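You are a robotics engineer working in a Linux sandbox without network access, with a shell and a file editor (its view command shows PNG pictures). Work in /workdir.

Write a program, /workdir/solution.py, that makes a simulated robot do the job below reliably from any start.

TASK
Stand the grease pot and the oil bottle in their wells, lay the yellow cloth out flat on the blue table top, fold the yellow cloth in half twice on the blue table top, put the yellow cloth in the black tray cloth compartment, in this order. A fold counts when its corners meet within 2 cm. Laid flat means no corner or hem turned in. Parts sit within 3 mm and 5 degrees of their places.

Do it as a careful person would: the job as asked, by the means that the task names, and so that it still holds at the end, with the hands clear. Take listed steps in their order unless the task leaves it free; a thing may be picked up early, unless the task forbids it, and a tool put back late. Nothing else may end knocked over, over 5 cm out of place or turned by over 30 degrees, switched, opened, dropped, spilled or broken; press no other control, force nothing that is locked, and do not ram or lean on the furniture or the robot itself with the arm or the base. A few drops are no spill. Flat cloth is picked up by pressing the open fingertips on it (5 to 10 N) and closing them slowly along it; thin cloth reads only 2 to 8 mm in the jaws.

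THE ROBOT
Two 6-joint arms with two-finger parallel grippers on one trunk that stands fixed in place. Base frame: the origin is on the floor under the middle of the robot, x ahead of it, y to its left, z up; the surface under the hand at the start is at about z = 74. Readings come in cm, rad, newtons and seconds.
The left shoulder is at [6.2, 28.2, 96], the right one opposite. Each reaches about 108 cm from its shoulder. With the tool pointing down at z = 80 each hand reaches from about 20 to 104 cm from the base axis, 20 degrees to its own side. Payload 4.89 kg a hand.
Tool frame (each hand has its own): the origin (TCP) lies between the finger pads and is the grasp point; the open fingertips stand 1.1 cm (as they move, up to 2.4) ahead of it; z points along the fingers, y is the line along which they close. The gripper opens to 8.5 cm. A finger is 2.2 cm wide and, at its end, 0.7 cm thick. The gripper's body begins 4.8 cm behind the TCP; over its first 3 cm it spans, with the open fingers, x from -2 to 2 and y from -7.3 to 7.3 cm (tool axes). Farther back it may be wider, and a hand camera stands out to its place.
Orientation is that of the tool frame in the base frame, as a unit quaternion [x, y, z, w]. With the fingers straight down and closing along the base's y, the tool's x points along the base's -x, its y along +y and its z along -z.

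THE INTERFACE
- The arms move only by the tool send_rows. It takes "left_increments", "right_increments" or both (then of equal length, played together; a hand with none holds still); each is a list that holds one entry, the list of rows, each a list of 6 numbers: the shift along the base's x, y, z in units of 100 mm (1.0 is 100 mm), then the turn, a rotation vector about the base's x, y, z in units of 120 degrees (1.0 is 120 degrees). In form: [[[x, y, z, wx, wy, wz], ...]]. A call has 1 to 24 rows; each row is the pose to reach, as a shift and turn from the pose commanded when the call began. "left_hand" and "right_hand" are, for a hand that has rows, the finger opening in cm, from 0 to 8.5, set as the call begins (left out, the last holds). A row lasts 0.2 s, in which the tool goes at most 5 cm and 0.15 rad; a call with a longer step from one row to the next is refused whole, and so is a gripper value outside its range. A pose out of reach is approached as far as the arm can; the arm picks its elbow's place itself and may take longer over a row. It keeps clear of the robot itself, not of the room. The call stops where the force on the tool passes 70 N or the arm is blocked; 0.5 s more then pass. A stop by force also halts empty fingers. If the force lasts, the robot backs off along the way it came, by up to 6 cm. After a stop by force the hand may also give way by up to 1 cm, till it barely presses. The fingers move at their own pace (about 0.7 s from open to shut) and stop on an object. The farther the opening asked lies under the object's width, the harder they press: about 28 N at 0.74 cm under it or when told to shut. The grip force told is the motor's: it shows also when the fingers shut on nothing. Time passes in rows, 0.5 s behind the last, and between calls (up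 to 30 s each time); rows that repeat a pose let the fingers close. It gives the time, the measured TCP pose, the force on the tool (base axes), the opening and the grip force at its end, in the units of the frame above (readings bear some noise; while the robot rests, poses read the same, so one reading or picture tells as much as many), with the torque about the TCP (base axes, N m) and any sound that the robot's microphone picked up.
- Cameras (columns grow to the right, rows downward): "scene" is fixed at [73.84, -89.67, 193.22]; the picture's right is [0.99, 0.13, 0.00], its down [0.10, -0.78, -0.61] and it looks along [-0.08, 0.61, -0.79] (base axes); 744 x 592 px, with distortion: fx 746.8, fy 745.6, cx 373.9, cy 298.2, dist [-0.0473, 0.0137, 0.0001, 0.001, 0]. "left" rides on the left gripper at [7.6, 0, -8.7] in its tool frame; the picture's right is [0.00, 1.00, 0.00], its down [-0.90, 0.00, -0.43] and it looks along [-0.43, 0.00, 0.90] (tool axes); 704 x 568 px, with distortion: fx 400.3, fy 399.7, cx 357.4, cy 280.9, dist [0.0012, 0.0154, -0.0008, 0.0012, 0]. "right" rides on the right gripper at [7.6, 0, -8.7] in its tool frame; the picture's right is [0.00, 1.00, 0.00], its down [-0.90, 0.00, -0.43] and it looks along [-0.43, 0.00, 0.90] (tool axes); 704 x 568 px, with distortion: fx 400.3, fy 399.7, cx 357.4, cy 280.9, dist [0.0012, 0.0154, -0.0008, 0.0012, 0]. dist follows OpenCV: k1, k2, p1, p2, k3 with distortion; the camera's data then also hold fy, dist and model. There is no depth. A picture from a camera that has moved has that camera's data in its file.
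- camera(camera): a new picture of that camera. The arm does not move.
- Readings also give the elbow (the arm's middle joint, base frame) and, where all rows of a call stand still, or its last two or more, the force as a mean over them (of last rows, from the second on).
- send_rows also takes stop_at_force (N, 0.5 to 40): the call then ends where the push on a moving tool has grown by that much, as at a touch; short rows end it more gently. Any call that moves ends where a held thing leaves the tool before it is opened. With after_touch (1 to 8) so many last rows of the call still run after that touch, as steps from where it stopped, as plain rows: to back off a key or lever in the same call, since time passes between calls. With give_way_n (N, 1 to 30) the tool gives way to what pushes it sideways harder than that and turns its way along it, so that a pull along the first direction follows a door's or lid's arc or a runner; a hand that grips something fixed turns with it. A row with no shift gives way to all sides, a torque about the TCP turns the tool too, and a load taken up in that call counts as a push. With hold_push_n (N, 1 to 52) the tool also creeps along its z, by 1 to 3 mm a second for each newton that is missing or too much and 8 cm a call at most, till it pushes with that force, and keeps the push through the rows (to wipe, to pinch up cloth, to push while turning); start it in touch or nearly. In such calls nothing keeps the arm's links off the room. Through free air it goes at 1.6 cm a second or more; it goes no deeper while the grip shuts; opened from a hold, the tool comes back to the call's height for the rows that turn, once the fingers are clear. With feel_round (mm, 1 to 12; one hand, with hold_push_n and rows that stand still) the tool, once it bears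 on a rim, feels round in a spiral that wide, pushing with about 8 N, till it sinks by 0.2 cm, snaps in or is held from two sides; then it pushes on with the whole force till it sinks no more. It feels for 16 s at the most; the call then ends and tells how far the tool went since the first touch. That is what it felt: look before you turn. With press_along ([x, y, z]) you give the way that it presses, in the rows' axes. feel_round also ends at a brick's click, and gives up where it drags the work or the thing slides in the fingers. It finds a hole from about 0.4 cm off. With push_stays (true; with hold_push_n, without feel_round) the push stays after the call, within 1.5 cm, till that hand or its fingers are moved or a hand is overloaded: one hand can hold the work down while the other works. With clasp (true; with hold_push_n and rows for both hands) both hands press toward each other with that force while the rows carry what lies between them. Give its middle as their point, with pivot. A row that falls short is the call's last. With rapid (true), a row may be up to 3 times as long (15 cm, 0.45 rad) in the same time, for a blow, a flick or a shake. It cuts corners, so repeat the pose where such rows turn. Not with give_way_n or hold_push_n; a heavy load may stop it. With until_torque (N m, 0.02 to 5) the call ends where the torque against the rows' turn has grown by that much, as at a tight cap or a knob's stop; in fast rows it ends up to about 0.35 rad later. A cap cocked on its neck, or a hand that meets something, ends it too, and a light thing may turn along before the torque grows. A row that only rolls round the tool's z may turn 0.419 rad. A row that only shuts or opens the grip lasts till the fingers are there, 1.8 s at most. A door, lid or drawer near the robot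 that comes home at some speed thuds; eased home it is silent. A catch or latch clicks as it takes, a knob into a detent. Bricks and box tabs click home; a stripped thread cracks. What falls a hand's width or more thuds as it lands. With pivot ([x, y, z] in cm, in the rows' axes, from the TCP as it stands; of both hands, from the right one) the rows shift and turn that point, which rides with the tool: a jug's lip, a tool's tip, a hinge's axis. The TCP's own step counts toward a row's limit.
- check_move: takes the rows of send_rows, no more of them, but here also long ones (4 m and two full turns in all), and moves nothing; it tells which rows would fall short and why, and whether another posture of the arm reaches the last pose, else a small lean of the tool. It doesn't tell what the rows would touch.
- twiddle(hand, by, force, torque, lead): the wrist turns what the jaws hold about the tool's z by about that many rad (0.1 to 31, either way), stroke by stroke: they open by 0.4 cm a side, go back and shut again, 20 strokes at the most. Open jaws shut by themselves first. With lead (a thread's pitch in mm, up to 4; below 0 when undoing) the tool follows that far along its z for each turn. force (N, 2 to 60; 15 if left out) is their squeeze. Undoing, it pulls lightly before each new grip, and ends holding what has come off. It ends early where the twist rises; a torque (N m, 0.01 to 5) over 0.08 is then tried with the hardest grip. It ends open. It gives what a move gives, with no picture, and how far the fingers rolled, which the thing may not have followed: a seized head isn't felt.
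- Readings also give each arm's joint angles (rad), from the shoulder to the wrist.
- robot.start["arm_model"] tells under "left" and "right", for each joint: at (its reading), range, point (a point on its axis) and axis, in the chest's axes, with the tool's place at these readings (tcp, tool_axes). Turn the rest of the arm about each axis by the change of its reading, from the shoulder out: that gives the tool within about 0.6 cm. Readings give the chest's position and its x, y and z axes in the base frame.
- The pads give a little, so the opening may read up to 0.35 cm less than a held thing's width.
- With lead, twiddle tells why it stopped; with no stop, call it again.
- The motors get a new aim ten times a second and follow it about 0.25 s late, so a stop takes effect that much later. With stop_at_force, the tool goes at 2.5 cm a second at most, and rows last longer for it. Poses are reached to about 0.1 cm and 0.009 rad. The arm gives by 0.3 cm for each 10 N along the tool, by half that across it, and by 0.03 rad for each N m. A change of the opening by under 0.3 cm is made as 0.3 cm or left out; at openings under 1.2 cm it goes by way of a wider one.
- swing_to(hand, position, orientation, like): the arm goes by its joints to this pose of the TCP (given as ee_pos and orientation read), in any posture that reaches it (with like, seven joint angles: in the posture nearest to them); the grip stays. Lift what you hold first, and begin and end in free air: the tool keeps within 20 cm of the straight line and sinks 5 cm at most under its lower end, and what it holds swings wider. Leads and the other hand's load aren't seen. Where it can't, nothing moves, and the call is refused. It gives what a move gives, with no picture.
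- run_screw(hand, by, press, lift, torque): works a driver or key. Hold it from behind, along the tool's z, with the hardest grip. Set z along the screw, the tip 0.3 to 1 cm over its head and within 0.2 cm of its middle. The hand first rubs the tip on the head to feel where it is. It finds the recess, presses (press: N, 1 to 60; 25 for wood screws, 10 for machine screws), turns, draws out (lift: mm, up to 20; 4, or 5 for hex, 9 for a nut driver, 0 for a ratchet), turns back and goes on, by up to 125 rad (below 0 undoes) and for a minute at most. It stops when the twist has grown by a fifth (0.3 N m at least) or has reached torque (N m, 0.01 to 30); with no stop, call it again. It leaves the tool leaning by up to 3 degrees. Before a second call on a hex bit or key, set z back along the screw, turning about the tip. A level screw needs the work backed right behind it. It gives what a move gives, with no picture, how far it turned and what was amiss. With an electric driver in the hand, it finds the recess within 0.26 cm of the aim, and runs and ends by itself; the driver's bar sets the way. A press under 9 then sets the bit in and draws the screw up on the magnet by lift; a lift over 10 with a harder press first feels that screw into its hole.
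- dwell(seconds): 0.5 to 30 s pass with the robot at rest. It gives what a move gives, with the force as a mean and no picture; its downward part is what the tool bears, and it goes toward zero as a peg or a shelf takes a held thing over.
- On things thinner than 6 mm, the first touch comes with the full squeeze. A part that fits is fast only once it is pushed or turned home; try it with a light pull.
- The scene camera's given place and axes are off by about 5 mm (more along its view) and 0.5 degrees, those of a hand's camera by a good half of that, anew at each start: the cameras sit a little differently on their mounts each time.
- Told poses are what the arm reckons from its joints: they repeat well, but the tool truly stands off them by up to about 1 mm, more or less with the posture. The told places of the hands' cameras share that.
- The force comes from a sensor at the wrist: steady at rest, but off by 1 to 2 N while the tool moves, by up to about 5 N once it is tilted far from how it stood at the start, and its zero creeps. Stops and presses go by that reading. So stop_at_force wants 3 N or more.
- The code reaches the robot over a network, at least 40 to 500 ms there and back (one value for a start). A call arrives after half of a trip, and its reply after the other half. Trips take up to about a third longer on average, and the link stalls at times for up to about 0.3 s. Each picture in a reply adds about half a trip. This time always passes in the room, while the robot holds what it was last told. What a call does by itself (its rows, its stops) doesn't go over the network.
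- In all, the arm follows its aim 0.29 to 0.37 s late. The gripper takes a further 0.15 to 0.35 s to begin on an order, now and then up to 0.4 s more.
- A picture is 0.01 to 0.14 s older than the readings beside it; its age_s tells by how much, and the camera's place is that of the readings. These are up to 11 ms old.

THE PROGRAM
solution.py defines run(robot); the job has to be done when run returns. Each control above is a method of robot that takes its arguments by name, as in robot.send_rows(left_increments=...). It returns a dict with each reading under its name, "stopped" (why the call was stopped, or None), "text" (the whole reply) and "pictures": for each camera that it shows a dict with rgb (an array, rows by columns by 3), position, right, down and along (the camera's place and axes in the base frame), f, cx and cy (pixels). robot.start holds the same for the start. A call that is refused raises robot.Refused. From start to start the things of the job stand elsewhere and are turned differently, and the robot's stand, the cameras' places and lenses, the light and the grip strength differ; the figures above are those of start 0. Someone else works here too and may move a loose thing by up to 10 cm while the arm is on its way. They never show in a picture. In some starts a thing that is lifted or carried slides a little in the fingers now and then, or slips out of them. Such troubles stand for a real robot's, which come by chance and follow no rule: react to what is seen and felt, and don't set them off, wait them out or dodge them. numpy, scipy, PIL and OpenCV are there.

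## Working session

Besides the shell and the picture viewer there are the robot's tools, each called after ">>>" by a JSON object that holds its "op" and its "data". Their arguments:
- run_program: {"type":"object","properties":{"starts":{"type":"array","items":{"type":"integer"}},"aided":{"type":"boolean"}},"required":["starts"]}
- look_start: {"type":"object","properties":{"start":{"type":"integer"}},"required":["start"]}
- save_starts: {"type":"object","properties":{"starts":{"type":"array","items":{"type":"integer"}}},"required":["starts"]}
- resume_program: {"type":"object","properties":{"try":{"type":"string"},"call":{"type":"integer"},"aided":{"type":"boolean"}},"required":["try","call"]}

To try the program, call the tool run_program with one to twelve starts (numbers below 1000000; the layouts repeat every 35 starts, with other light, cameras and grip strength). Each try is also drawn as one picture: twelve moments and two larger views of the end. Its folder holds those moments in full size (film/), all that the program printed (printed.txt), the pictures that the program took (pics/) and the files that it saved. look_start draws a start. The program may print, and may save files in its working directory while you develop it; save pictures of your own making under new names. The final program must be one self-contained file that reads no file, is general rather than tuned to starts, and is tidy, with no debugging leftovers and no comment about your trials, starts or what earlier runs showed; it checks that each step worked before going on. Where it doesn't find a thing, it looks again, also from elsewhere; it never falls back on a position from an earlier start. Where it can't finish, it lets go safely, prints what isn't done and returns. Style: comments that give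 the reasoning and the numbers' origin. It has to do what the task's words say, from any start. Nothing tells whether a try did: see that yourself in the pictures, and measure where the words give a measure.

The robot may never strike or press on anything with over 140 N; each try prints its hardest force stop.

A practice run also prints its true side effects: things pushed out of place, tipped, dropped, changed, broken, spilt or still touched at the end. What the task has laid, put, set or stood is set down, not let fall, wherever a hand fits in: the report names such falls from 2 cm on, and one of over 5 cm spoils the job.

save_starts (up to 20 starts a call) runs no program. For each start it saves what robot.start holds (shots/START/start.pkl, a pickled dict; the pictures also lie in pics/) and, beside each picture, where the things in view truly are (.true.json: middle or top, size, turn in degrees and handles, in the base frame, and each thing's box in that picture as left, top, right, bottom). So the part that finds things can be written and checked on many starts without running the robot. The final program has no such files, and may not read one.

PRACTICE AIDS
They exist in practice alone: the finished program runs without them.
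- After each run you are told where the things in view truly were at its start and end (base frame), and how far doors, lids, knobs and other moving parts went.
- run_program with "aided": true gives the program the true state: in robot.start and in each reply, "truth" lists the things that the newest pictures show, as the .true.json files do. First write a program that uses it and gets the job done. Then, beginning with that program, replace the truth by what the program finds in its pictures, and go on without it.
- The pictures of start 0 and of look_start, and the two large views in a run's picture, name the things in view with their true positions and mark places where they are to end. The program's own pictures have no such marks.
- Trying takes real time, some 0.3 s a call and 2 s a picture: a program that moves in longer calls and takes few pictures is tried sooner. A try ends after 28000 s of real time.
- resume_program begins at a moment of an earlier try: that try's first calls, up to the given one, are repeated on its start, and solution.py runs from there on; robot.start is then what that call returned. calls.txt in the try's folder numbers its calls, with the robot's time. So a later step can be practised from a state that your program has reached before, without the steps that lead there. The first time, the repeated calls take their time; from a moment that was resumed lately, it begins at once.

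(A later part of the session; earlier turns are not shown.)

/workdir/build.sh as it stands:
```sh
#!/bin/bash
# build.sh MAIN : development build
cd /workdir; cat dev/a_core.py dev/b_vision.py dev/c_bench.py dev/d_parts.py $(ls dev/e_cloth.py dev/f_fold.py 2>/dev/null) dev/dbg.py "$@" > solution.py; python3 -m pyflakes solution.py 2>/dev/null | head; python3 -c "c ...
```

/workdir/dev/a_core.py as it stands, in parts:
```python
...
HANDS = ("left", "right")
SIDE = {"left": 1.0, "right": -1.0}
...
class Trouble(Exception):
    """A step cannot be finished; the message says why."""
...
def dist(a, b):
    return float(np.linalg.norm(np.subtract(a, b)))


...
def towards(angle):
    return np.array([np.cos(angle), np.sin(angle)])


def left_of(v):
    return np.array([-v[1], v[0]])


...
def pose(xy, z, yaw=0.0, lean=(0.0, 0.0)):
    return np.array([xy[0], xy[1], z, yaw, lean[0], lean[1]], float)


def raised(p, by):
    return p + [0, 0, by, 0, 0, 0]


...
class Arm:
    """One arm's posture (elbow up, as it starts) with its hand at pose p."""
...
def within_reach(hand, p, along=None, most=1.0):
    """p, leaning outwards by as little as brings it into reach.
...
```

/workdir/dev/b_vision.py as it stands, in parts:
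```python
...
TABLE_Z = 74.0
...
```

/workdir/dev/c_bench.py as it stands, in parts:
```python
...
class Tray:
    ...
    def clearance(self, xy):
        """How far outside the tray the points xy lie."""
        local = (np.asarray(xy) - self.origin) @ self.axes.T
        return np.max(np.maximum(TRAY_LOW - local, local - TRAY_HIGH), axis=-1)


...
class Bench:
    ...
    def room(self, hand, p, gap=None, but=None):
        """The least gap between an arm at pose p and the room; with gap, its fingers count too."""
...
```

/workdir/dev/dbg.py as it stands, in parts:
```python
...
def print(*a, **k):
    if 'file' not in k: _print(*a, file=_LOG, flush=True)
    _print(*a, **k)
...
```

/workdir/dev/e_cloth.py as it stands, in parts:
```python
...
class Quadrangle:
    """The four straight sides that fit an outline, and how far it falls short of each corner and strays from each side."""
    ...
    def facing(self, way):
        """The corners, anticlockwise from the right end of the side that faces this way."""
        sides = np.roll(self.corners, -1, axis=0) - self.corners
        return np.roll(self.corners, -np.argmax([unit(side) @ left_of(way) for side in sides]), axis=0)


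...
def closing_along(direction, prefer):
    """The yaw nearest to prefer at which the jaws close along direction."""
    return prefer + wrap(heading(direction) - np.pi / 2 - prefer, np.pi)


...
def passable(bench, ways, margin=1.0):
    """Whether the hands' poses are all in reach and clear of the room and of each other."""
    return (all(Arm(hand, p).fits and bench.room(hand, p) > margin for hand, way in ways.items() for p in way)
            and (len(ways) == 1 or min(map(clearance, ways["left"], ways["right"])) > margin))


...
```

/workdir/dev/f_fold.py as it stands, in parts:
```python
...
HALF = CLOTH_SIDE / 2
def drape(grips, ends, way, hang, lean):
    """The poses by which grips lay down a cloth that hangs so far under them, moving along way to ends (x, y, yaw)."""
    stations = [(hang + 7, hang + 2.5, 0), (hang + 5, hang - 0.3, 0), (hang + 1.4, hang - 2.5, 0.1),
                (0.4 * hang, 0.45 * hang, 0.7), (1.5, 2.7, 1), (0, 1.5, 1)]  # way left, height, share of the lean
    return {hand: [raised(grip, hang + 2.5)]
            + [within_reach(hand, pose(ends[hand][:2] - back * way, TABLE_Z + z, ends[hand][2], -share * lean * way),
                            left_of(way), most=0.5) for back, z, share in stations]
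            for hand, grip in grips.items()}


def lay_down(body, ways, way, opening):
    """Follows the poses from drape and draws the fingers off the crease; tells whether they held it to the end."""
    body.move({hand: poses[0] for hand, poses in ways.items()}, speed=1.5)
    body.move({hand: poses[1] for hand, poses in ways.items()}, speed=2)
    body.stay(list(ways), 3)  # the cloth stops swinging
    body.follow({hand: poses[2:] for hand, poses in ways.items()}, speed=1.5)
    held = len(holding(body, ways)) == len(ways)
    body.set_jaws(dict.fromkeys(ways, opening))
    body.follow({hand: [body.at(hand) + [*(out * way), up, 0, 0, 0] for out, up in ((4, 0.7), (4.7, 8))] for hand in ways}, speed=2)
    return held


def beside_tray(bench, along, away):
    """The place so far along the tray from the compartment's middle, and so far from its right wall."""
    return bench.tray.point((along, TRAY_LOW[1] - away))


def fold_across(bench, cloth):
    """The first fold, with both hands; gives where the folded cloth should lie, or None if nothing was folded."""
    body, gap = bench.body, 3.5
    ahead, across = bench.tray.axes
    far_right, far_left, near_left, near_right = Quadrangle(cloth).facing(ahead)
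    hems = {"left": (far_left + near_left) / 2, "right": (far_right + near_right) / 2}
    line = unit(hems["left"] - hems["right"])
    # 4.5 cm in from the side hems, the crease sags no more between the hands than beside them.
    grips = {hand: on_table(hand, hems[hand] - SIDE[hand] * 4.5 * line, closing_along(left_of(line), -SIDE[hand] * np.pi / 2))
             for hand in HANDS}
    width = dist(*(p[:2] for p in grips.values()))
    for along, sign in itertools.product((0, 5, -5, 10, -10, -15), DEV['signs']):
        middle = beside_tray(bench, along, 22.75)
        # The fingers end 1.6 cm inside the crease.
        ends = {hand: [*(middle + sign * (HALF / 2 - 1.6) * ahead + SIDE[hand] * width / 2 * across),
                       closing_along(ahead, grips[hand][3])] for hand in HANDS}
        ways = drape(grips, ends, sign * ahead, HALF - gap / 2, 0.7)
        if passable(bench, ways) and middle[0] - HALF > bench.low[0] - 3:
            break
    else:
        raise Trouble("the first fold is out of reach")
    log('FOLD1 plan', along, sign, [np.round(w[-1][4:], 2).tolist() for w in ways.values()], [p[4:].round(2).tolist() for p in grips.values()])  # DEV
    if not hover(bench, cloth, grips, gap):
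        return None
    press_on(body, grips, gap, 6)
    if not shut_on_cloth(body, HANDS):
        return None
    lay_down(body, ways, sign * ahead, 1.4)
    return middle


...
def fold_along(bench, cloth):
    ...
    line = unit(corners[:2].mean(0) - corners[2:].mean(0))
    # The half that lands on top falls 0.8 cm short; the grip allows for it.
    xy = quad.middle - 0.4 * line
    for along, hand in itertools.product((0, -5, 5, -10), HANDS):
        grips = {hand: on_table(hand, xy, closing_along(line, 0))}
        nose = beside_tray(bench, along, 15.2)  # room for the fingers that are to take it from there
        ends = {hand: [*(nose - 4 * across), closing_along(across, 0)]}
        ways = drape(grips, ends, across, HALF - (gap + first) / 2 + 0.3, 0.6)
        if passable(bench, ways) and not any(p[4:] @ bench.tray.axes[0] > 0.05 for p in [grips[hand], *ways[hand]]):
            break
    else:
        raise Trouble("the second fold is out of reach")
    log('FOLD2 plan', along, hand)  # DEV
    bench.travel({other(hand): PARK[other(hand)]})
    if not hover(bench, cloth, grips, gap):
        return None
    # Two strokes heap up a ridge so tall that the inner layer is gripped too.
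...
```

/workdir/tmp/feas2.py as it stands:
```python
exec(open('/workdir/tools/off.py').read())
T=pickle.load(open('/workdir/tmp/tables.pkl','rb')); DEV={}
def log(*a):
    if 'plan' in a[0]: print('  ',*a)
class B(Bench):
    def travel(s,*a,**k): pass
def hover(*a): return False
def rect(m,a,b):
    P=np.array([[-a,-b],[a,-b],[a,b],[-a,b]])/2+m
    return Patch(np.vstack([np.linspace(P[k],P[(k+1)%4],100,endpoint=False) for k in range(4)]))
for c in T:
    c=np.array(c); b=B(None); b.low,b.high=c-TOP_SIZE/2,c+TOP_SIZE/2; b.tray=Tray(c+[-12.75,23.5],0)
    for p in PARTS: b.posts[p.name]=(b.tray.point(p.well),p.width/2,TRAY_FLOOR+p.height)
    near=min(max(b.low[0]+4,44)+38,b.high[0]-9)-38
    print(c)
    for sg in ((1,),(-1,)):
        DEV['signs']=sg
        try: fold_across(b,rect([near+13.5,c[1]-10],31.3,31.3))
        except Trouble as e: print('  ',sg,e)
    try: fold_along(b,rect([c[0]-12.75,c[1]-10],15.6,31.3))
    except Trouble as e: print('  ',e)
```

```bash
cd /workdir; python3 - <<'E'
s=open('dev/f_fold.py').read()
def sub(a,b,new):
    global s
    i=s.index(a); j=s.index(b,i) if b else len(s); s=s[:i]+new+s[j:]
sub('    return {hand: [raised(grip, hang + 2.5)]','def lay_down','''    return {hand: [within_reach(hand, p) for p in [raised(grip, hang + 2.5)] + [
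        pose(ends[hand][:2] - back * way, TABLE_Z + z, ends[hand][2], -share * lean * way) for back, z, share in stations]]
        for hand, grip in grips.items()}


def askew(ways, lean):
    """How far the fingers lean off their way at the end of a drape, for the sake of reach."""
    return max(dist(poses[-1][4:], lean) for poses in ways.values())


''')
sub('    for along, sign in itertools','    if not hover(bench, cloth, grips, gap):\n        return None\n    press_on','''    plans = []
    for along, turn, sign, lean in itertools.product(range(-15, 16, 5), (0, -0.3, -0.6), DEV['signs'], (0.7, 0.5)):
        middle, way = beside_tray(bench, along, 22.75), towards(bench.tray.turn + turn)
        # The fingers end 1.6 cm inside the crease.
        ends = {hand: [*(middle + sign * (HALF / 2 - 1.6) * way + SIDE[hand] * width / 2 * left_of(way)),
                       closing_along(way, grips[hand][3])] for hand in HANDS}
        ways = drape(grips, ends, sign * way, HALF - gap / 2, lean)
        swept = np.array([middle + sign * x * way + y * left_of(way) for x in (-15, 8) for y in (-HALF, HALF)])
        if np.all((swept > bench.low) & (swept < bench.high - 8)) and bench.tray.clearance(swept).min() > 1 and passable(bench, ways):
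            cost = abs(along) / 10 + 8 * askew(ways, -sign * lean * way) + 3 * abs(turn) - 6 * lean + 1.5 * (sign != DEV['signs'][0])
            plans.append((cost, middle, sign * way, ways, (along, turn, sign, lean)))
    if not plans:
        raise Trouble("the first fold is out of reach")
    _, middle, way, ways, what = min(plans, key=lambda plan: plan[0])
    log('FOLD1 plan', what, [np.round(w[-1][4:], 2).tolist() for w in ways.values()], [p[4:].round(2).tolist() for p in grips.values()])  # DEV
''')
s=s.replace("lay_down(body, ways, sign * ahead, 1.4)","lay_down(body, ways, way, 1.4)").replace("    ahead, across = bench.tray.axes\n    far_right, far_left, near_left, near_right = Quadrangle(cloth).facing(ahead)","    far_right, far_left, near_left, near_right = Quadrangle(cloth).facing(bench.tray.axes[0])")
s=s.replace("not any(p[4:] @ bench.tray.axes[0] > 0.05 for p in [grips[hand], *ways[hand]])","not grips[hand][4:].any() and askew(ways, -0.6 * across) < 0.05")
open('dev/f_fold.py','w').write(s)
E
cat >> tmp/feas2.py <<'E'
    x=c[0]-12.75; wall=c[1]+12.75; Y=np.array([0,1.0])
    P={'left':pose((x,wall-15-2),75,0,-0.85*Y),'right':within_reach('right',pose((x,wall-21),74,1.57,0.3*Y))}
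    P2=[pose((x,wall-4),79,0,-0.85*Y),pose((x,wall+11),79,0,-0.85*Y),pose((x,wall+15),75.9,0,-0.7*Y)]
    print('   wedge',[(round(Arm(h,p).stretch),Arm(h,p).fits,round(b.room(h,p),1)) for h,p in P.items()],round(clearance(*P.values()),1),[(round(Arm('left',p).stretch),round(b.room('left',p),1)) for p in P2])
E
python3 tmp/feas2.py | sed 's/\[\[0.0, 0.0\], \[0.0, 0.0\]\]//'
```

```text
[ 54.8 -31.3]
   FOLD1 plan (5, 0, 1, 0.5) [[-0.41, -0.13], [-0.5, -0.0]] 
   (-1,) the first fold is out of reach
   FOLD2 plan 0 right
   wedge [(60, np.True_, 0.5), (25, np.True_, 5.8)] 4.0 [(48, 1.5), (36, 1.5), (34, 1.2)]
[ 54.8 -11.3]
   FOLD1 plan (5, 0, 1, 0.7) [[-0.7, -0.0], [-0.7, 0.0]] 
   FOLD1 plan (15, -0.6, -1, 0.7) [[0.58, -0.4], [0.58, -0.4]] 
   FOLD2 plan 0 left
   wedge [(43, np.True_, 0.5), (27, np.True_, 5.8)] 4.0 [(32, 1.5), (25, 1.5), (25, 1.2)]
[54.8 -6.3]
   FOLD1 plan (0, 0, 1, 0.7) [[-0.7, -0.0], [-0.7, 0.0]] 
   FOLD1 plan (15, -0.3, -1, 0.7) [[0.67, -0.21], [0.67, -0.21]] 
   FOLD2 plan 0 left
   wedge [(39, np.True_, 0.5), (29, np.True_, 5.8)] 4.0 [(29, 1.5), (24, 1.5), (24, 1.2)]
[54.8 -1.3]
   FOLD1 plan (0, 0, 1, 0.7) [[-0.7, -0.0], [-0.7, 0.0]] 
   FOLD1 plan (15, 0, -1, 0.7) [[0.7, 0.0], [0.7, 0.0]] 
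   FOLD2 plan 0 left
   wedge [(35, np.True_, 0.5), (32, np.True_, 5.8)] 4.0 [(27, 1.5), (25, 1.5), (24, 1.2)]
[59.8 -6.3]
   FOLD1 plan (0, 0, 1, 0.7) [[-0.7, -0.0], [-0.7, 0.0]] 
   FOLD1 plan (15, 0, -1, 0.7) [[0.7, 0.0], [0.7, 0.0]] 
   FOLD2 plan 0 left
   wedge [(42, np.True_, 0.5), (34, np.True_, 5.8)] 4.0 [(34, 1.5), (30, 1.5), (29, 1.2)]
[59.8  3.7]
   FOLD1 plan (0, 0, 1, 0.7) [[-0.7, -0.0], [-0.7, 0.0]] 
   FOLD1 plan (5, 0, -1, 0.7) [[0.7, 0.0], [0.7, 0.0]] 
   FOLD2 plan 0 left
   wedge [(36, np.True_, 0.5), (39, np.True_, 5.8)] 4.0 [(30, 1.5), (31, 1.5), (30, 1.2)]
[ 64.8 -11.3]
   FOLD1 plan (0, 0, 1, 0.7) [[-0.7, -0.0], [-0.7, 0.0]] 
   FOLD1 plan (10, 0, -1, 0.7) [[0.7, 0.0], [0.7, 0.0]] 
   FOLD2 plan 0 left
   wedge [(50, np.True_, 0.5), (37, np.True_, 5.8)] 4.0 [(41, 1.5), (35, 1.5), (35, 1.2)]
[64.8 -1.3]
   FOLD1 plan (0, 0, 1, 0.7) [[-0.7, -0.0], [-0.7, 0.0]] 
   FOLD1 plan (5, 0, -1, 0.7) [[0.7, 0.0], [0.7, 0.0]] 
   FOLD2 plan 0 left
   wedge [(43, np.True_, 0.5), (41, np.True_, 5.8)] 4.0 [(36, 1.5), (35, 1.5), (35, 1.2)]
[64.8  3.7]
   FOLD1 plan (0, 0, 1, 0.7) [[-0.7, -0.0], [-0.7, 0.0]] 
   FOLD1 plan (0, 0, -1, 0.7) [[0.7, 0.0], [0.7, 0.0]] 
   FOLD2 plan 0 left
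   wedge [(40, np.True_, 0.5), (43, np.True_, 5.8)] 4.0 [(35, 1.5), (36, 1.5), (35, 1.2)]
[ 69.8 -11.3]
   FOLD1 plan (-5, 0, 1, 0.7) [[-0.7, -0.0], [-0.7, 0.0]] 
   FOLD1 plan (5, 0, -1, 0.7) [[0.7, 0.0], [0.7, 0.0]] 
   FOLD2 plan 0 left
   wedge [(53, np.True_, 0.5), (42, np.True_, 5.8)] 4.0 [(45, 1.5), (40, 1.5), (40, 1.2)]
[69.8 -6.3]
   FOLD1 plan (0, 0, 1, 0.7) [[-0.7, -0.0], [-0.7, 0.0]] 
   FOLD1 plan (5, 0, -1, 0.7) [[0.7, 0.0], [0.7, 0.0]] 
   FOLD2 plan 0 left
   wedge [(50, np.True_, 0.5), (43, np.True_, 5.8)] 4.0 [(43, 1.5), (40, 1.5), (40, 1.2)]
[ 74.8 -31.3]
   FOLD1 plan (-5, 0, 1, 0.7) [[-0.35, -0.44], [-0.7, -0.0]] 
   FOLD1 plan (0, 0, -1, 0.7) [[0.7, 0.0], [0.7, 0.0]] 
   FOLD2 plan 0 right
   wedge [(71, np.True_, 0.5), (45, np.True_, 5.8)] 4.0 [(62, 1.5), (52, 1.5), (52, 1.2)]
[ 74.8 -11.3]
   FOLD1 plan (-5, 0, 1, 0.7) [[-0.61, -0.08], [-0.7, 0.0]] 
   FOLD1 plan (0, 0, -1, 0.7) [[0.7, 0.0], [0.7, 0.0]] 
   FOLD2 plan 0 left
   wedge [(57, np.True_, 0.5), (46, np.True_, 5.8)] 4.0 [(50, 1.5), (45, 1.5), (45, 1.2)]
[79.8 -6.3]
   FOLD1 plan (-5, 0, 1, 0.5) [[-0.5, -0.0], [-0.5, 0.0]] 
   FOLD1 plan (0, 0, -1, 0.7) [[0.7, 0.0], [0.7, 0.0]] 
   FOLD2 plan 0 left
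   wedge [(59, np.True_, 0.5), (53, np.True_, 5.8)] 4.0 [(53, 1.5), (50, 1.5), (50, 1.2)]
[79.8  3.7]
   FOLD1 plan (-5, 0, 1, 0.7) [[-0.7, -0.0], [-0.7, 0.0]] 
   FOLD1 plan (0, 0, -1, 0.7) [[0.7, 0.0], [0.7, 0.0]] 
   FOLD2 plan 0 left
   wedge [(54, np.True_, 0.5), (57, np.True_, 5.8)] 4.0 [(50, 1.5), (51, 1.5), (50, 1.2)]
```

```bash
cd /workdir; ./build.sh dev/t_all.py; cat > tools/dig.sh <<'E'
#!/bin/bash
# dig.sh RUN PATTERN [WIDTH]
cd /workdir; for d in $(ls -d runs/$1_* | sort -t t -k3 -n); do echo "== $(basename $d | sed 's/.*start//') $(grep -oE '^   #[0-9]+ \[ *[0-9]+\] t=[0-9.]+' $d/log.txt | tail -1)"; grep -E "^($2|.*Trouble|.*Error)" $d/log.txt | grep -v "raise " | cut -c1-${3:-140}; done
E
chmod +x tools/dig.sh
```

```text
(no output)
```

>>> {"op": "run_program", "data": {"starts": [140,141,144,145,146,147,152,153,164,165,169,173], "aided": true}}

```text
start 140: the program ran to its end; ended at 513 s after 247 calls; force stops 0; side effects: none; picture: runs/029_start140/film.png
truly, at the start (base frame, cm): grease pot middle [77.4, 27.9, 76.7], turned -50.0 degrees; oil bottle middle [69.3, 19.3, 78.2], turned 151.0 degrees; yellow cloth middle [59.3, -0.4, 76.1], its own corners [[68.7, -2.6, 74.4], [59.7, 1.5, 74.1], [52.6, 11.4, 75.2], [59.2, -12.0, 74.1]], 30% lying open; blue table top top [64.8, -1.3, 74.0], turned 90.0 degrees; black tray cloth compartment top [52.0, 22.2, 74.4], turned 90.0 degrees; black tray middle [48.8, 22.2, 75.5], turned -90.0 degrees; red tape gun middle [50.2, 54.4, 76.9], turned 10.0 degrees; copper choke middle [66.5, -48.5, 75.8], turned -90.0 degrees; copper choke middle [59.5, -48.5, 75.8], turned -90.0 degrees; thumb nut middle [74.0, -48.5, 76.3], turned -90.0 degrees
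truly, at the end (base frame, cm): grease pot middle [37.7, 24.1, 77.1], turned -50.0 degrees; oil bottle middle [37.7, 18.4, 78.6], turned 170.0 degrees; yellow cloth middle [51.7, 22.9, 75.2], its own corners [[44.7, 15.0, 75.2], [45.4, 15.5, 76.6], [42.7, 18.5, 74.5], [44.4, 15.1, 74.5]], 25% lying open; blue table top top [64.8, -1.3, 74.0], turned 90.0 degrees; black tray cloth compartment top [52.0, 22.3, 74.4], turned 90.0 degrees; black tray middle [48.8, 22.3, 75.5], turned -90.0 degrees; red tape gun middle [50.2, 54.4, 76.9], turned 10.0 degrees

start 141: the program ran to its end; ended at 574 s after 321 calls; force stops 0; side effects: none; picture: runs/029_start141/film.png
truly, at the start (base frame, cm): grease pot middle [65.4, 21.1, 76.7], turned 43.0 degrees; oil bottle middle [62.7, 14.0, 78.2], turned -33.0 degrees; yellow cloth middle [46.7, -20.1, 76.3], its own corners [[54.6, -27.6, 74.1], [48.2, -17.4, 74.1], [51.0, -11.0, 74.1], [36.1, -27.6, 74.1]], 24% lying open; blue table top top [54.8, -11.3, 74.0], turned 90.0 degrees; black tray cloth compartment top [42.0, 12.2, 74.4], turned 90.0 degrees; thumb nut middle [64.0, -58.5, 76.3], turned -90.0 degrees; copper choke middle [56.5, -58.5, 75.8], turned -90.0 degrees; copper choke middle [49.5, -58.5, 75.8], turned -90.0 degrees; thumb nut middle [64.0, -64.5, 76.3], turned -90.0 degrees; motor brush middle [56.5, -64.7, 75.7], turned -90.0 degrees; black tray middle [38.8, 12.2, 75.5], turned -90.0 degrees; brush clip middle [49.5, -64.7, 75.5], turned -90.0 degrees; motor parts board middle [57.0, -68.0, 75.3], turned -90.0 degrees; bearing cap middle [63.8, -70.5, 75.6], turned -90.0 degrees
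truly, at the end (base frame, cm): grease pot middle [27.4, 14.3, 77.1], turned 55.0 degrees; oil bottle middle [27.5, 8.6, 78.6], turned -30.0 degrees; yellow cloth middle [41.8, 12.4, 74.9], its own corners [[34.8, 4.4, 74.5], [36.2, 4.4, 74.5], [33.1, 5.6, 74.5], [34.3, 4.9, 74.9]], 26% lying open; blue table top top [54.8, -11.3, 74.0], turned 90.0 degrees; black tray cloth compartment top [41.8, 12.4, 74.4], turned 90.0 degrees; black tray middle [38.6, 12.5, 75.5], turned -90.0 degrees; red tape gun middle [40.2, 44.4, 76.9], turned 10.0 degrees; copper choke middle [49.5, -58.5, 75.8], turned -90.0 degrees; brush clip middle [49.5, -64.7, 75.5], turned -90.0 degrees; copper choke middle [56.5, -58.5, 75.8], turned -90.0 degrees
truly, parts that move: brown carton right wall turns from 90 (shut) to 0 (open) degrees: 2 at the start, 2 to 2 on the way, 2 at the end; brown carton back wall turns from 90 (shut) to 0 (open) degrees: 178 at the start, 178 to 178 on the way, 178 at the end; brown carton right bottom flap turns from 90 (shut) to 0 (open) degrees: -0 at the start, -0 to -0 on the way, -0 at the end; brown carton back bottom flap turns from 90 (shut) to 0 (open) degrees: 0 at the start, 0 to 0 on the way, 0 at the end; brown carton back top flap turns from 90 (shut) to 0 (open) degrees: 0 at the start, 0 to 0 on the way, 0 at the end; brown carton right top flap turns from 90 (shut) to 0 (open) degrees: -0 at the start, -0 to -0 on the way, -0 at the end

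start 144: the program ran to its end; ended at 444 s after 211 calls; force stops 0; side effects: none; picture: runs/029_start144/film.png
truly, at the start (base frame, cm): grease pot middle [59.0, 25.7, 76.7], turned -156.0 degrees; oil bottle middle [63.6, 17.4, 78.2], turned -92.0 degrees; yellow cloth middle [51.9, -3.8, 76.0], its own corners [[62.3, -6.4, 74.1], [51.1, -2.3, 74.1], [50.5, 7.0, 78.1], [47.9, -15.6, 74.1]], 25% lying open; blue table top top [54.8, -1.3, 74.0], turned 90.0 degrees; black tray cloth compartment top [42.0, 22.2, 74.4], turned 90.0 degrees; black tray middle [38.8, 22.2, 75.5], turned -90.0 degrees; red tape gun middle [40.2, 54.4, 76.9], turned 10.0 degrees; thumb nut middle [64.0, -48.5, 76.3], turned -90.0 degrees; copper choke middle [56.5, -48.5, 75.8], turned -90.0 degrees; copper choke middle [49.5, -48.5, 75.8], turned -90.0 degrees
truly, at the end (base frame, cm): grease pot middle [27.8, 24.1, 77.1], turned 148.0 degrees; oil bottle middle [27.8, 18.2, 78.6], turned -87.0 degrees; yellow cloth middle [41.9, 22.1, 74.9], its own corners [[34.9, 14.2, 76.2], [35.9, 13.7, 74.9], [34.8, 14.5, 74.5], [34.3, 15.3, 76.3]], 26% lying open; blue table top top [54.8, -1.3, 74.0], turned 90.0 degrees; black tray cloth compartment top [42.1, 22.4, 74.4], turned 90.0 degrees; black tray middle [38.9, 22.4, 75.5], turned -90.0 degrees; red tape gun middle [40.2, 54.4, 76.9], turned 10.0 degrees; copper choke middle [49.5, -48.5, 75.8], turned -90.0 degrees; brush clip middle [49.5, -54.7, 75.5], turned -90.0 degrees; motor bearing middle [49.5, -61.0, 75.3], turned -90.0 degrees; copper choke middle [56.5, -48.5, 75.8], turned -90.0 degrees; motor bearing middle [49.5, -67.0, 75.3], turned -90.0 degrees; motor brush middle [56.5,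 -54.7, 75.7], turned -90.0 degrees

start 145: the program ran to its end; ended at 338 s after 179 calls; force stops 0; side effects: none; picture: runs/029_start145/film.png
truly, at the start (base frame, cm): grease pot middle [95.0, 15.4, 76.7], turned 84.0 degrees; oil bottle middle [85.5, 17.2, 78.2], turned 25.0 degrees; yellow cloth middle [66.2, -10.7, 76.1], its own corners [[75.9, -11.7, 74.6], [66.2, -9.1, 74.1], [66.3, -3.9, 75.5], [64.4, -23.3, 74.1]], 26% lying open; blue table top top [74.8, -11.3, 74.0], turned 90.0 degrees; black tray cloth compartment top [62.0, 12.2, 74.4], turned 90.0 degrees; black tray middle [58.8, 12.2, 75.5], turned -90.0 degrees; red tape gun middle [60.2, 44.4, 76.9], turned 10.0 degrees; copper choke middle [69.5, -58.5, 75.8], turned -90.0 degrees
truly, at the end (base frame, cm): grease pot middle [47.6, 14.0, 77.1], turned 53.0 degrees; oil bottle middle [47.6, 8.2, 78.6], turned 32.0 degrees; yellow cloth middle [61.5, 12.6, 75.0], its own corners [[69.7, 3.3, 74.5], [69.3, 6.5, 74.5], [69.1, 6.2, 74.5], [67.3, 6.9, 76.6]], 28% lying open; blue table top top [74.8, -11.3, 74.0], turned 90.0 degrees; black tray cloth compartment top [62.0, 12.2, 74.4], turned 90.0 degrees; black tray middle [58.7, 12.2, 75.5], turned -90.0 degrees; red tape gun middle [60.2, 44.4, 76.9], turned 10.0 degrees
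truly, parts that move: brown carton right bottom flap turns from 90 (shut) to 0 (open) degrees: -0 at the start, -0 to -0 on the way, -0 at the end; brown carton back bottom flap turns from 90 (shut) to 0 (open) degrees: 0 at the start, 0 to 0 on the way, 0 at the end

start 146: the program ran to its end; ended at 406 s after 191 calls; force stops 0; side effects: none; picture: runs/029_start146/film.png
truly, at the start (base frame, cm): grease pot middle [68.5, 34.6, 76.7], turned -163.0 degrees; oil bottle middle [62.9, 15.2, 78.2], turned -131.0 degrees; yellow cloth middle [54.5, -0.6, 76.3], its own corners [[62.7, -4.2, 74.4], [55.3, 0.9, 74.1], [57.4, 8.7, 75.5], [47.2, -11.5, 74.1]], 24% lying open; black tray cloth compartment top [47.0, 27.2, 74.4], turned 90.0 degrees; black tray middle [43.8, 27.2, 75.5], turned -90.0 degrees; red tape gun middle [45.2, 59.4, 76.9], turned 10.0 degrees; copper choke middle [54.5, -43.5, 75.8], turned -90.0 degrees; copper choke middle [61.5, -43.5, 75.8], turned -90.0 degrees; thumb nut middle [69.0, -43.5, 76.3], turned -90.0 degrees; order label middle [64.3, 77.0, 81.5], turned -90.0 degrees
truly, at the end (base frame, cm): grease pot middle [32.7, 29.0, 77.1], turned -159.0 degrees; oil bottle middle [32.8, 23.3, 78.6], turned 174.0 degrees; yellow cloth middle [46.9, 27.3, 75.2], its own corners [[39.4, 20.8, 75.7], [40.2, 21.8, 76.5], [39.7, 18.2, 74.5], [41.1, 17.8, 75.5]], 27% lying open; blue table top top [59.8, 3.7, 74.0], turned 90.0 degrees; black tray cloth compartment top [47.1, 27.5, 74.4], turned 91.0 degrees; black tray middle [43.9, 27.4, 75.5], turned -89.0 degrees; red tape gun middle [45.2, 59.4, 76.9], turned 10.0 degrees; brush clip middle [54.5, -49.7, 75.5], turned -90.0 degrees; motor bearing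 middle [54.5, -56.0, 75.3], turned -90.0 degrees; copper choke middle [54.5, -43.5, 75.8], turned -90.0 degrees; motor bearing middle [54.5, -62.0, 75.3], turned -90.0 degrees
truly, parts that move: brown carton right wall turns from 90 (shut) to 0 (open) degrees: 2 at the start, 2 to 2 on the way, 2 at the end

start 147: the program ran to its end; ended at 629 s after 304 calls; force stops 0; side effects: none; picture: runs/029_start147/film.png
truly, at the start (base frame, cm): grease pot middle [89.0, 2.1, 76.7], turned 73.0 degrees; oil bottle middle [99.8, 23.8, 78.2], turned 102.0 degrees; yellow cloth middle [76.1, -11.9, 76.3], its own corners [[83.5, -16.5, 74.7], [75.8, -11.0, 74.1], [79.2, -4.2, 76.3], [69.4, -22.9, 74.1]], 25% lying open; blue table top top [79.8, -6.3, 74.0], turned 90.0 degrees; black tray cloth compartment top [67.0, 17.2, 74.4], turned 90.0 degrees; red tape gun middle [65.2, 49.4, 76.9], turned 10.0 degrees; copper choke middle [74.5, -53.5, 75.8], turned -90.0 degrees; black tray middle [63.8, 17.2, 75.5], turned -90.0 degrees; copper choke middle [81.5, -53.5, 75.8], turned -90.0 degrees; brush clip middle [74.5, -59.7, 75.5], turned -90.0 degrees; motor brush middle [81.5, -59.7, 75.7], turned -90.0 degrees; thumb nut middle [89.0, -53.5, 76.3], turned -90.0 degrees
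truly, at the end (base frame, cm): grease pot middle [52.6, 19.1, 77.1], turned 56.0 degrees; oil bottle middle [52.6, 13.3, 78.6], turned 52.0 degrees; yellow cloth middle [61.4, -15.5, 74.2], its own corners [[76.8, 0.4, 74.1], [46.3, -1.3, 74.3], [47.9, -31.1, 74.1], [75.1, -28.9, 75.4]], 95% lying open; blue table top top [79.8, -6.3, 74.0], turned 90.0 degrees; black tray cloth compartment top [67.0, 17.2, 74.4], turned 90.0 degrees; black tray middle [63.7, 17.3, 75.5], turned -90.0 degrees; copper choke middle [74.5, -53.5, 75.8], turned -90.0 degrees; brush clip middle [74.5, -59.7, 75.5], turned -90.0 degrees; copper choke middle [81.5, -53.5, 75.8], turned -90.0 degrees
EXC cloth does not come to lie flat")
<run_path>.Trouble: the cloth does not come to lie flat

start 152: the program ran to its end; ended at 666 s after 274 calls; force stops 1, the hardest at 70 N; side effects: kit cloth is still touched; picture: runs/029_start152/film.png
truly, at the start (base frame, cm): grease pot middle [90.8, 20.4, 76.7], turned 110.0 degrees; oil bottle middle [85.9, 14.0, 78.2], turned 37.0 degrees; yellow cloth middle [67.2, -6.3, 76.2], its own corners [[75.8, -10.5, 74.6], [67.9, -4.8, 74.1], [66.8, 4.8, 74.1], [61.2, -16.2, 74.1]], 26% lying open; blue table top top [69.8, -6.3, 74.0], turned 90.0 degrees; black tray cloth compartment top [57.0, 17.2, 74.4], turned 90.0 degrees; black tray middle [53.8, 17.2, 75.5], turned -90.0 degrees; copper choke middle [64.5, -53.5, 75.8], turned -90.0 degrees; copper choke middle [71.5, -53.5, 75.8], turned -90.0 degrees; thumb nut middle [79.0, -53.5, 76.3], turned -90.0 degrees; red tape gun middle [55.2, 49.4, 76.9], turned 10.0 degrees; brush clip middle [64.5, -59.7, 75.5], turned -90.0 degrees; motor brush middle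 [71.5, -59.7, 75.7], turned -90.0 degrees; thumb nut middle [79.0, -59.5, 76.3], turned -90.0 degrees; motor parts board middle [72.0, -63.0, 75.3], turned -90.0 degrees; motor brush middle [71.5, -65.5, 75.7], turned -90.0 degrees; motor bearing middle [64.5, -66.0, 75.3], turned -90.0 degrees
truly, at the end (base frame, cm): yellow cloth middle [54.5, -15.3, 74.2], its own corners [[68.1, 1.4, 75.6], [41.0, -1.9, 74.1], [42.9, -32.6, 74.1], [69.9, -28.2, 74.1]], 92% lying open; blue table top top [69.8, -6.3, 74.0], turned 90.0 degrees; black tray cloth compartment top [57.0, 17.2, 74.4], turned 90.0 degrees; black tray middle [53.8, 17.2, 75.5], turned -90.0 degrees; copper choke middle [64.5, -53.5, 75.8], turned -90.0 degrees; brush clip middle [64.5, -59.7, 75.5], turned -90.0 degrees; copper choke middle [71.5, -53.5, 75.8], turned -90.0 degrees; motor brush middle [71.5, -59.7, 75.7], turned -90.0 degrees; motor bearing middle [64.5, -66.0, 75.3], turned -90.0 degrees
truly, parts that move: brown carton right bottom flap turns from 90 (shut) to 0 (open) degrees: -0 at the start, -0 to -0 on the way, -0 at the end
EXC cloth does not come to lie flat")
<run_path>.Trouble: the cloth does not come to lie flat

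start 153: the program ran to its end; ended at 662 s after 332 calls; force stops 0; side effects: kit cloth is still touched; picture: runs/029_start153/film.png
truly, at the start (base frame, cm): grease pot middle [82.4, 19.5, 76.7], turned 118.0 degrees; oil bottle middle [85.1, 0.1, 78.2], turned -71.0 degrees; yellow cloth middle [70.9, -16.8, 76.2], its own corners [[78.9, -21.8, 74.4], [71.0, -15.6, 74.1], [73.9, -11.1, 75.5], [66.0, -28.8, 74.1]], 24% lying open; blue table top top [74.8, -11.3, 74.0], turned 90.0 degrees; black tray cloth compartment top [62.0, 12.2, 74.4], turned 90.0 degrees; black tray middle [58.8, 12.2, 75.5], turned -90.0 degrees; red tape gun middle [60.2, 44.4, 76.9], turned 10.0 degrees; copper choke middle [69.5, -58.5, 75.8], turned -90.0 degrees
truly, at the end (base frame, cm): grease pot middle [47.6, 14.2, 77.1], turned 123.0 degrees; oil bottle middle [47.6, 8.4, 78.6], turned -67.0 degrees; yellow cloth middle [50.2, -18.3, 74.4], its own corners [[41.4, -38.5, 74.5], [51.2, -14.1, 74.7], [55.0, 0.2, 74.1], [66.7, -23.3, 76.1]], 67% lying open; blue table top top [74.8, -11.3, 74.0], turned 90.0 degrees; black tray cloth compartment top [62.0, 12.3, 74.4], turned 90.0 degrees; copper choke middle [69.5, -58.5, 75.8], turned -90.0 degrees; black tray middle [58.7, 12.3, 75.5], turned -90.0 degrees; copper choke middle [76.5, -58.5, 75.8], turned -90.0 degrees; thumb nut middle [84.0, -58.5, 76.3], turned -90.0 degrees; brush clip middle [69.5, -64.7, 75.5], turned -90.0 degrees; motor brush middle [76.5, -64.7, 75.7], turned -90.0 degrees
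truly, parts that move: brown carton right bottom flap turns from 90 (shut) to 0 (open) degrees: -0 at the start, -0 to -0 on the way, -0 at the end; brown carton back bottom flap turns from 90 (shut) to 0 (open) degrees: 0 at the start, 0 to 0 on the way, 0 at the end
EXC cloth does not come to lie flat")
<run_path>.Trouble: the cloth does not come to lie flat

start 164: the program ran to its end; ended at 681 s after 289 calls; force stops 0; side effects: none; picture: runs/029_start164/film.png
truly, at the start (base frame, cm): grease pot middle [84.0, 0.8, 76.7], turned -2.0 degrees; oil bottle middle [82.9, -14.8, 78.2], turned 90.0 degrees; yellow cloth middle [63.5, -35.8, 76.2], its own corners [[70.8, -41.0, 74.3], [63.4, -35.2, 74.1], [66.4, -31.0, 76.7], [58.2, -46.9, 74.1]], 25% lying open; blue table top top [74.8, -31.3, 74.0], turned 90.0 degrees; black tray cloth compartment top [62.1, -7.8, 74.4], turned 90.0 degrees; black tray middle [58.8, -7.8, 75.5], turned -90.0 degrees; red tape gun middle [60.2, 24.4, 76.9], turned 10.0 degrees; copper choke middle [69.5, -78.5, 75.8], turned -90.0 degrees; copper choke middle [76.5, -78.5, 75.8], turned -90.0 degrees
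truly, at the end (base frame, cm): grease pot middle [47.7, -6.0, 77.1], turned -6.0 degrees; oil bottle middle [47.7, -11.9, 78.6], turned 86.0 degrees; yellow cloth middle [62.1, -6.7, 75.1], its own corners [[66.7, -13.6, 74.9], [69.0, -12.5, 75.6], [69.1, -15.2, 74.5], [67.7, -14.1, 75.7]], 24% lying open; blue table top top [74.8, -31.3, 74.0], turned 90.0 degrees; black tray cloth compartment top [62.0, -7.7, 74.4], turned 90.0 degrees; black tray middle [58.7, -7.7, 75.5], turned -90.0 degrees; red tape gun middle [60.2, 24.4, 76.9], turned 10.0 degrees
truly, parts that move: brown carton back bottom flap turns from 90 (shut) to 0 (open) degrees: 0 at the start, 0 to 0 on the way, 0 at the end; brown carton right bottom flap turns from 90 (shut) to 0 (open) degrees: -0 at the start, -0 to -0 on the way, -0 at the end; brown carton front bottom flap turns from 90 (shut) to 0 (open) degrees: 0 at the start, 0 to 0 on the way, 0 at the end; brown carton left bottom flap turns from 90 (shut) to 0 (open) degrees: 0 at the start, 0 to 0 on the way, 0 at the end

start 165: the program ran to its end; ended at 721 s after 297 calls; force stops 0; side effects: kit cloth is still touched; picture: runs/029_start165/film.png
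truly, at the start (base frame, cm): grease pot middle [70.3, -22.7, 76.7], turned -179.0 degrees; oil bottle middle [68.0, 1.1, 78.2], turned -7.0 degrees; yellow cloth middle [45.7, -32.2, 76.1], its own corners [[56.3, -33.5, 74.1], [44.7, -30.7, 74.1], [42.1, -21.6, 74.9], [45.5, -44.5, 74.1]], 26% lying open; blue table top top [54.8, -31.3, 74.0], turned 90.0 degrees; black tray cloth compartment top [42.1, -7.8, 74.4], turned 90.0 degrees; black tray middle [38.8, -7.8, 75.5], turned -90.0 degrees; copper choke middle [49.5, -78.5, 75.8], turned -90.0 degrees; copper choke middle [56.5, -78.5, 75.8], turned -90.0 degrees; red tape gun middle [40.2, 24.4, 76.9], turned 10.0 degrees; thumb nut middle [64.0, -78.5, 76.3], turned -90.0 degrees; brush clip middle [49.5, -84.7, 75.5], turned -90.0 degrees; motor brush middle [56.5, -84.7, 75.7], turned -90.0 degrees; thumb nut middle [64.0, -84.5, 76.3], turned -90.0 degrees; motor parts board middle [57.0, -88.0, 75.3], turned -90.0 degrees
truly, at the end (base frame, cm): yellow cloth middle [55.4, -39.6, 74.2], its own corners [[70.9, -23.9, 74.9], [71.1, -55.5, 74.4], [39.3, -55.3, 74.1], [43.2, -27.3, 75.9]], 99% lying open; blue table top top [54.8, -31.3, 74.0], turned 90.0 degrees; black tray middle [38.7, -7.7, 75.5], turned -90.0 degrees; copper choke middle [49.5, -78.5, 75.8], turned -90.0 degrees; copper choke middle [56.5, -78.5, 75.8], turned -90.0 degrees; brush clip middle [49.5, -84.7, 75.5], turned -90.0 degrees; motor brush middle [56.5, -84.7, 75.7], turned -90.0 degrees; thumb nut middle [64.0, -78.5, 76.3], turned -90.0 degrees; motor bearing middle [49.5, -91.0, 75.3], turned -90.0 degrees; motor parts board middle [57.0, -88.0, 75.3], turned -90.0 degrees; thumb nut middle [64.0, -84.5, 76.3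], turned -90.0 degrees; motor brush middle [56.5, -90.5, 75.7], turned -90.0 degrees; bearing cap middle [63.8, -90.5, 75.6], turned -90.0 degrees
truly, parts that move: brown carton back wall turns from 90 (shut) to 0 (open) degrees: 178 at the start, 178 to 178 on the way, 178 at the end; brown carton back bottom flap turns from 90 (shut) to 0 (open) degrees: 0 at the start, 0 to 0 on the way, 0 at the end; brown carton right wall turns from 90 (shut) to 0 (open) degrees: 2 at the start, 2 to 2 on the way, 2 at the end; brown carton back top flap turns from 90 (shut) to 0 (open) degrees: 0 at the start, 0 to 0 on the way, 0 at the end; brown carton right bottom flap turns from 90 (shut) to 0 (open) degrees: -0 at the start, -0 to -0 on the way, -0 at the end; brown carton left wall turns from 90 (shut) to 0 (open) degrees: 2 at the start, 2 to 2 on the way, 2 at the end; brown carton front bottom flap turns from 90 (shut) to 0 (open) degrees: 0 at the start, 0 to 0 on the way, 0 at the end; brown carton left bottom flap turns from 90 (shut) to 0 (open) degrees: 0 at the start, 0 to 0 on the way, 0 at the end
EXC cloth does not come to lie flat")
<run_path>.Trouble: the cloth does not come to lie flat

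start 169: the program ran to its end; ended at 369 s after 189 calls; force stops 0; side effects: none; picture: runs/029_start169/film.png
truly, at the start (base frame, cm): grease pot middle [62.0, 20.4, 76.7], turned -65.0 degrees; oil bottle middle [58.8, 13.2, 78.2], turned -120.0 degrees; yellow cloth middle [52.6, -1.3, 76.2], its own corners [[60.9, -5.4, 74.8], [52.6, -0.5, 74.1], [53.7, 3.9, 77.4], [47.2, -11.7, 74.1]], 25% lying open; blue table top top [54.8, -1.3, 74.0], turned 90.0 degrees; black tray cloth compartment top [42.0, 22.2, 74.4], turned 90.0 degrees; red tape gun middle [40.2, 54.4, 76.9], turned 10.0 degrees; order label middle [59.3, 72.0, 81.5], turned -90.0 degrees; black tray middle [38.8, 22.2, 75.5], turned -90.0 degrees; label feeder middle [61.9, 72.0, 77.7], turned -90.0 degrees; thumb nut middle [64.0, -48.5, 76.3], turned -90.0 degrees; copper choke middle [56.5, -48.5, 75.8], turned -90.0 degrees; copper choke middle [49.5, -48.5, 75.8], turned -90.0 degrees
truly, at the end (base frame, cm): oil bottle middle [27.8, 18.3, 78.6], turned -168.0 degrees; yellow cloth middle [41.8, 22.0, 74.9], its own corners [[34.3, 15.3, 75.0], [34.9, 14.2, 74.5], [35.3, 12.7, 74.5], [35.7, 16.4, 74.8]], 26% lying open; blue table top top [54.8, -1.3, 74.0], turned 90.0 degrees; black tray cloth compartment top [42.1, 22.4, 74.4], turned 90.0 degrees; black tray middle [38.9, 22.4, 75.5], turned -90.0 degrees; red tape gun middle [40.2, 54.4, 76.9], turned 10.0 degrees; brush clip middle [49.5, -54.7, 75.5], turned -90.0 degrees; copper choke middle [49.5, -48.5, 75.8], turned -90.0 degrees; motor bearing middle [49.5, -61.0, 75.3], turned -90.0 degrees; motor bearing middle [49.5, -67.0, 75.3], turned -90.0 degrees; copper choke middle [56.5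, -48.5, 75.8], turned -90.0 degrees; motor brush middle [56.5, -54.7, 75.7], turned -90.0 degrees

start 173: the program ran to its end; ended at 414 s after 195 calls; force stops 0; side effects: none; picture: runs/029_start173/film.png
truly, at the start (base frame, cm): grease pot middle [92.5, 10.7, 76.7], turned -43.0 degrees; oil bottle middle [92.2, 21.5, 78.2], turned 82.0 degrees; yellow cloth middle [67.7, 2.1, 76.1], its own corners [[76.9, 1.8, 74.2], [66.9, 3.4, 74.1], [64.4, 12.5, 74.1], [66.8, -10.4, 74.1]], 26% lying open; blue table top top [79.8, 3.7, 74.0], turned 90.0 degrees; black tray cloth compartment top [67.0, 27.2, 74.4], turned 90.0 degrees; red tape gun middle [65.2, 59.4, 76.9], turned 10.0 degrees; black tray middle [63.8, 27.2, 75.5], turned -90.0 degrees; order label middle [84.3, 77.0, 81.5], turned -90.0 degrees
truly, at the end (base frame, cm): grease pot middle [52.7, 29.0, 77.1], turned -65.0 degrees; oil bottle middle [52.8, 23.2, 78.6], turned 85.0 degrees; yellow cloth middle [66.9, 27.0, 74.9], its own corners [[74.4, 20.1, 75.1], [73.3, 21.2, 77.0], [74.7, 19.9, 74.5], [73.9, 18.3, 74.5]], 26% lying open; blue table top top [79.8, 3.7, 74.0], turned 90.0 degrees; black tray cloth compartment top [67.1, 27.3, 74.4], turned 90.0 degrees; black tray middle [63.8, 27.3, 75.5], turned -90.0 degrees; red tape gun middle [65.2, 59.4, 76.9], turned 10.0 degrees
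```

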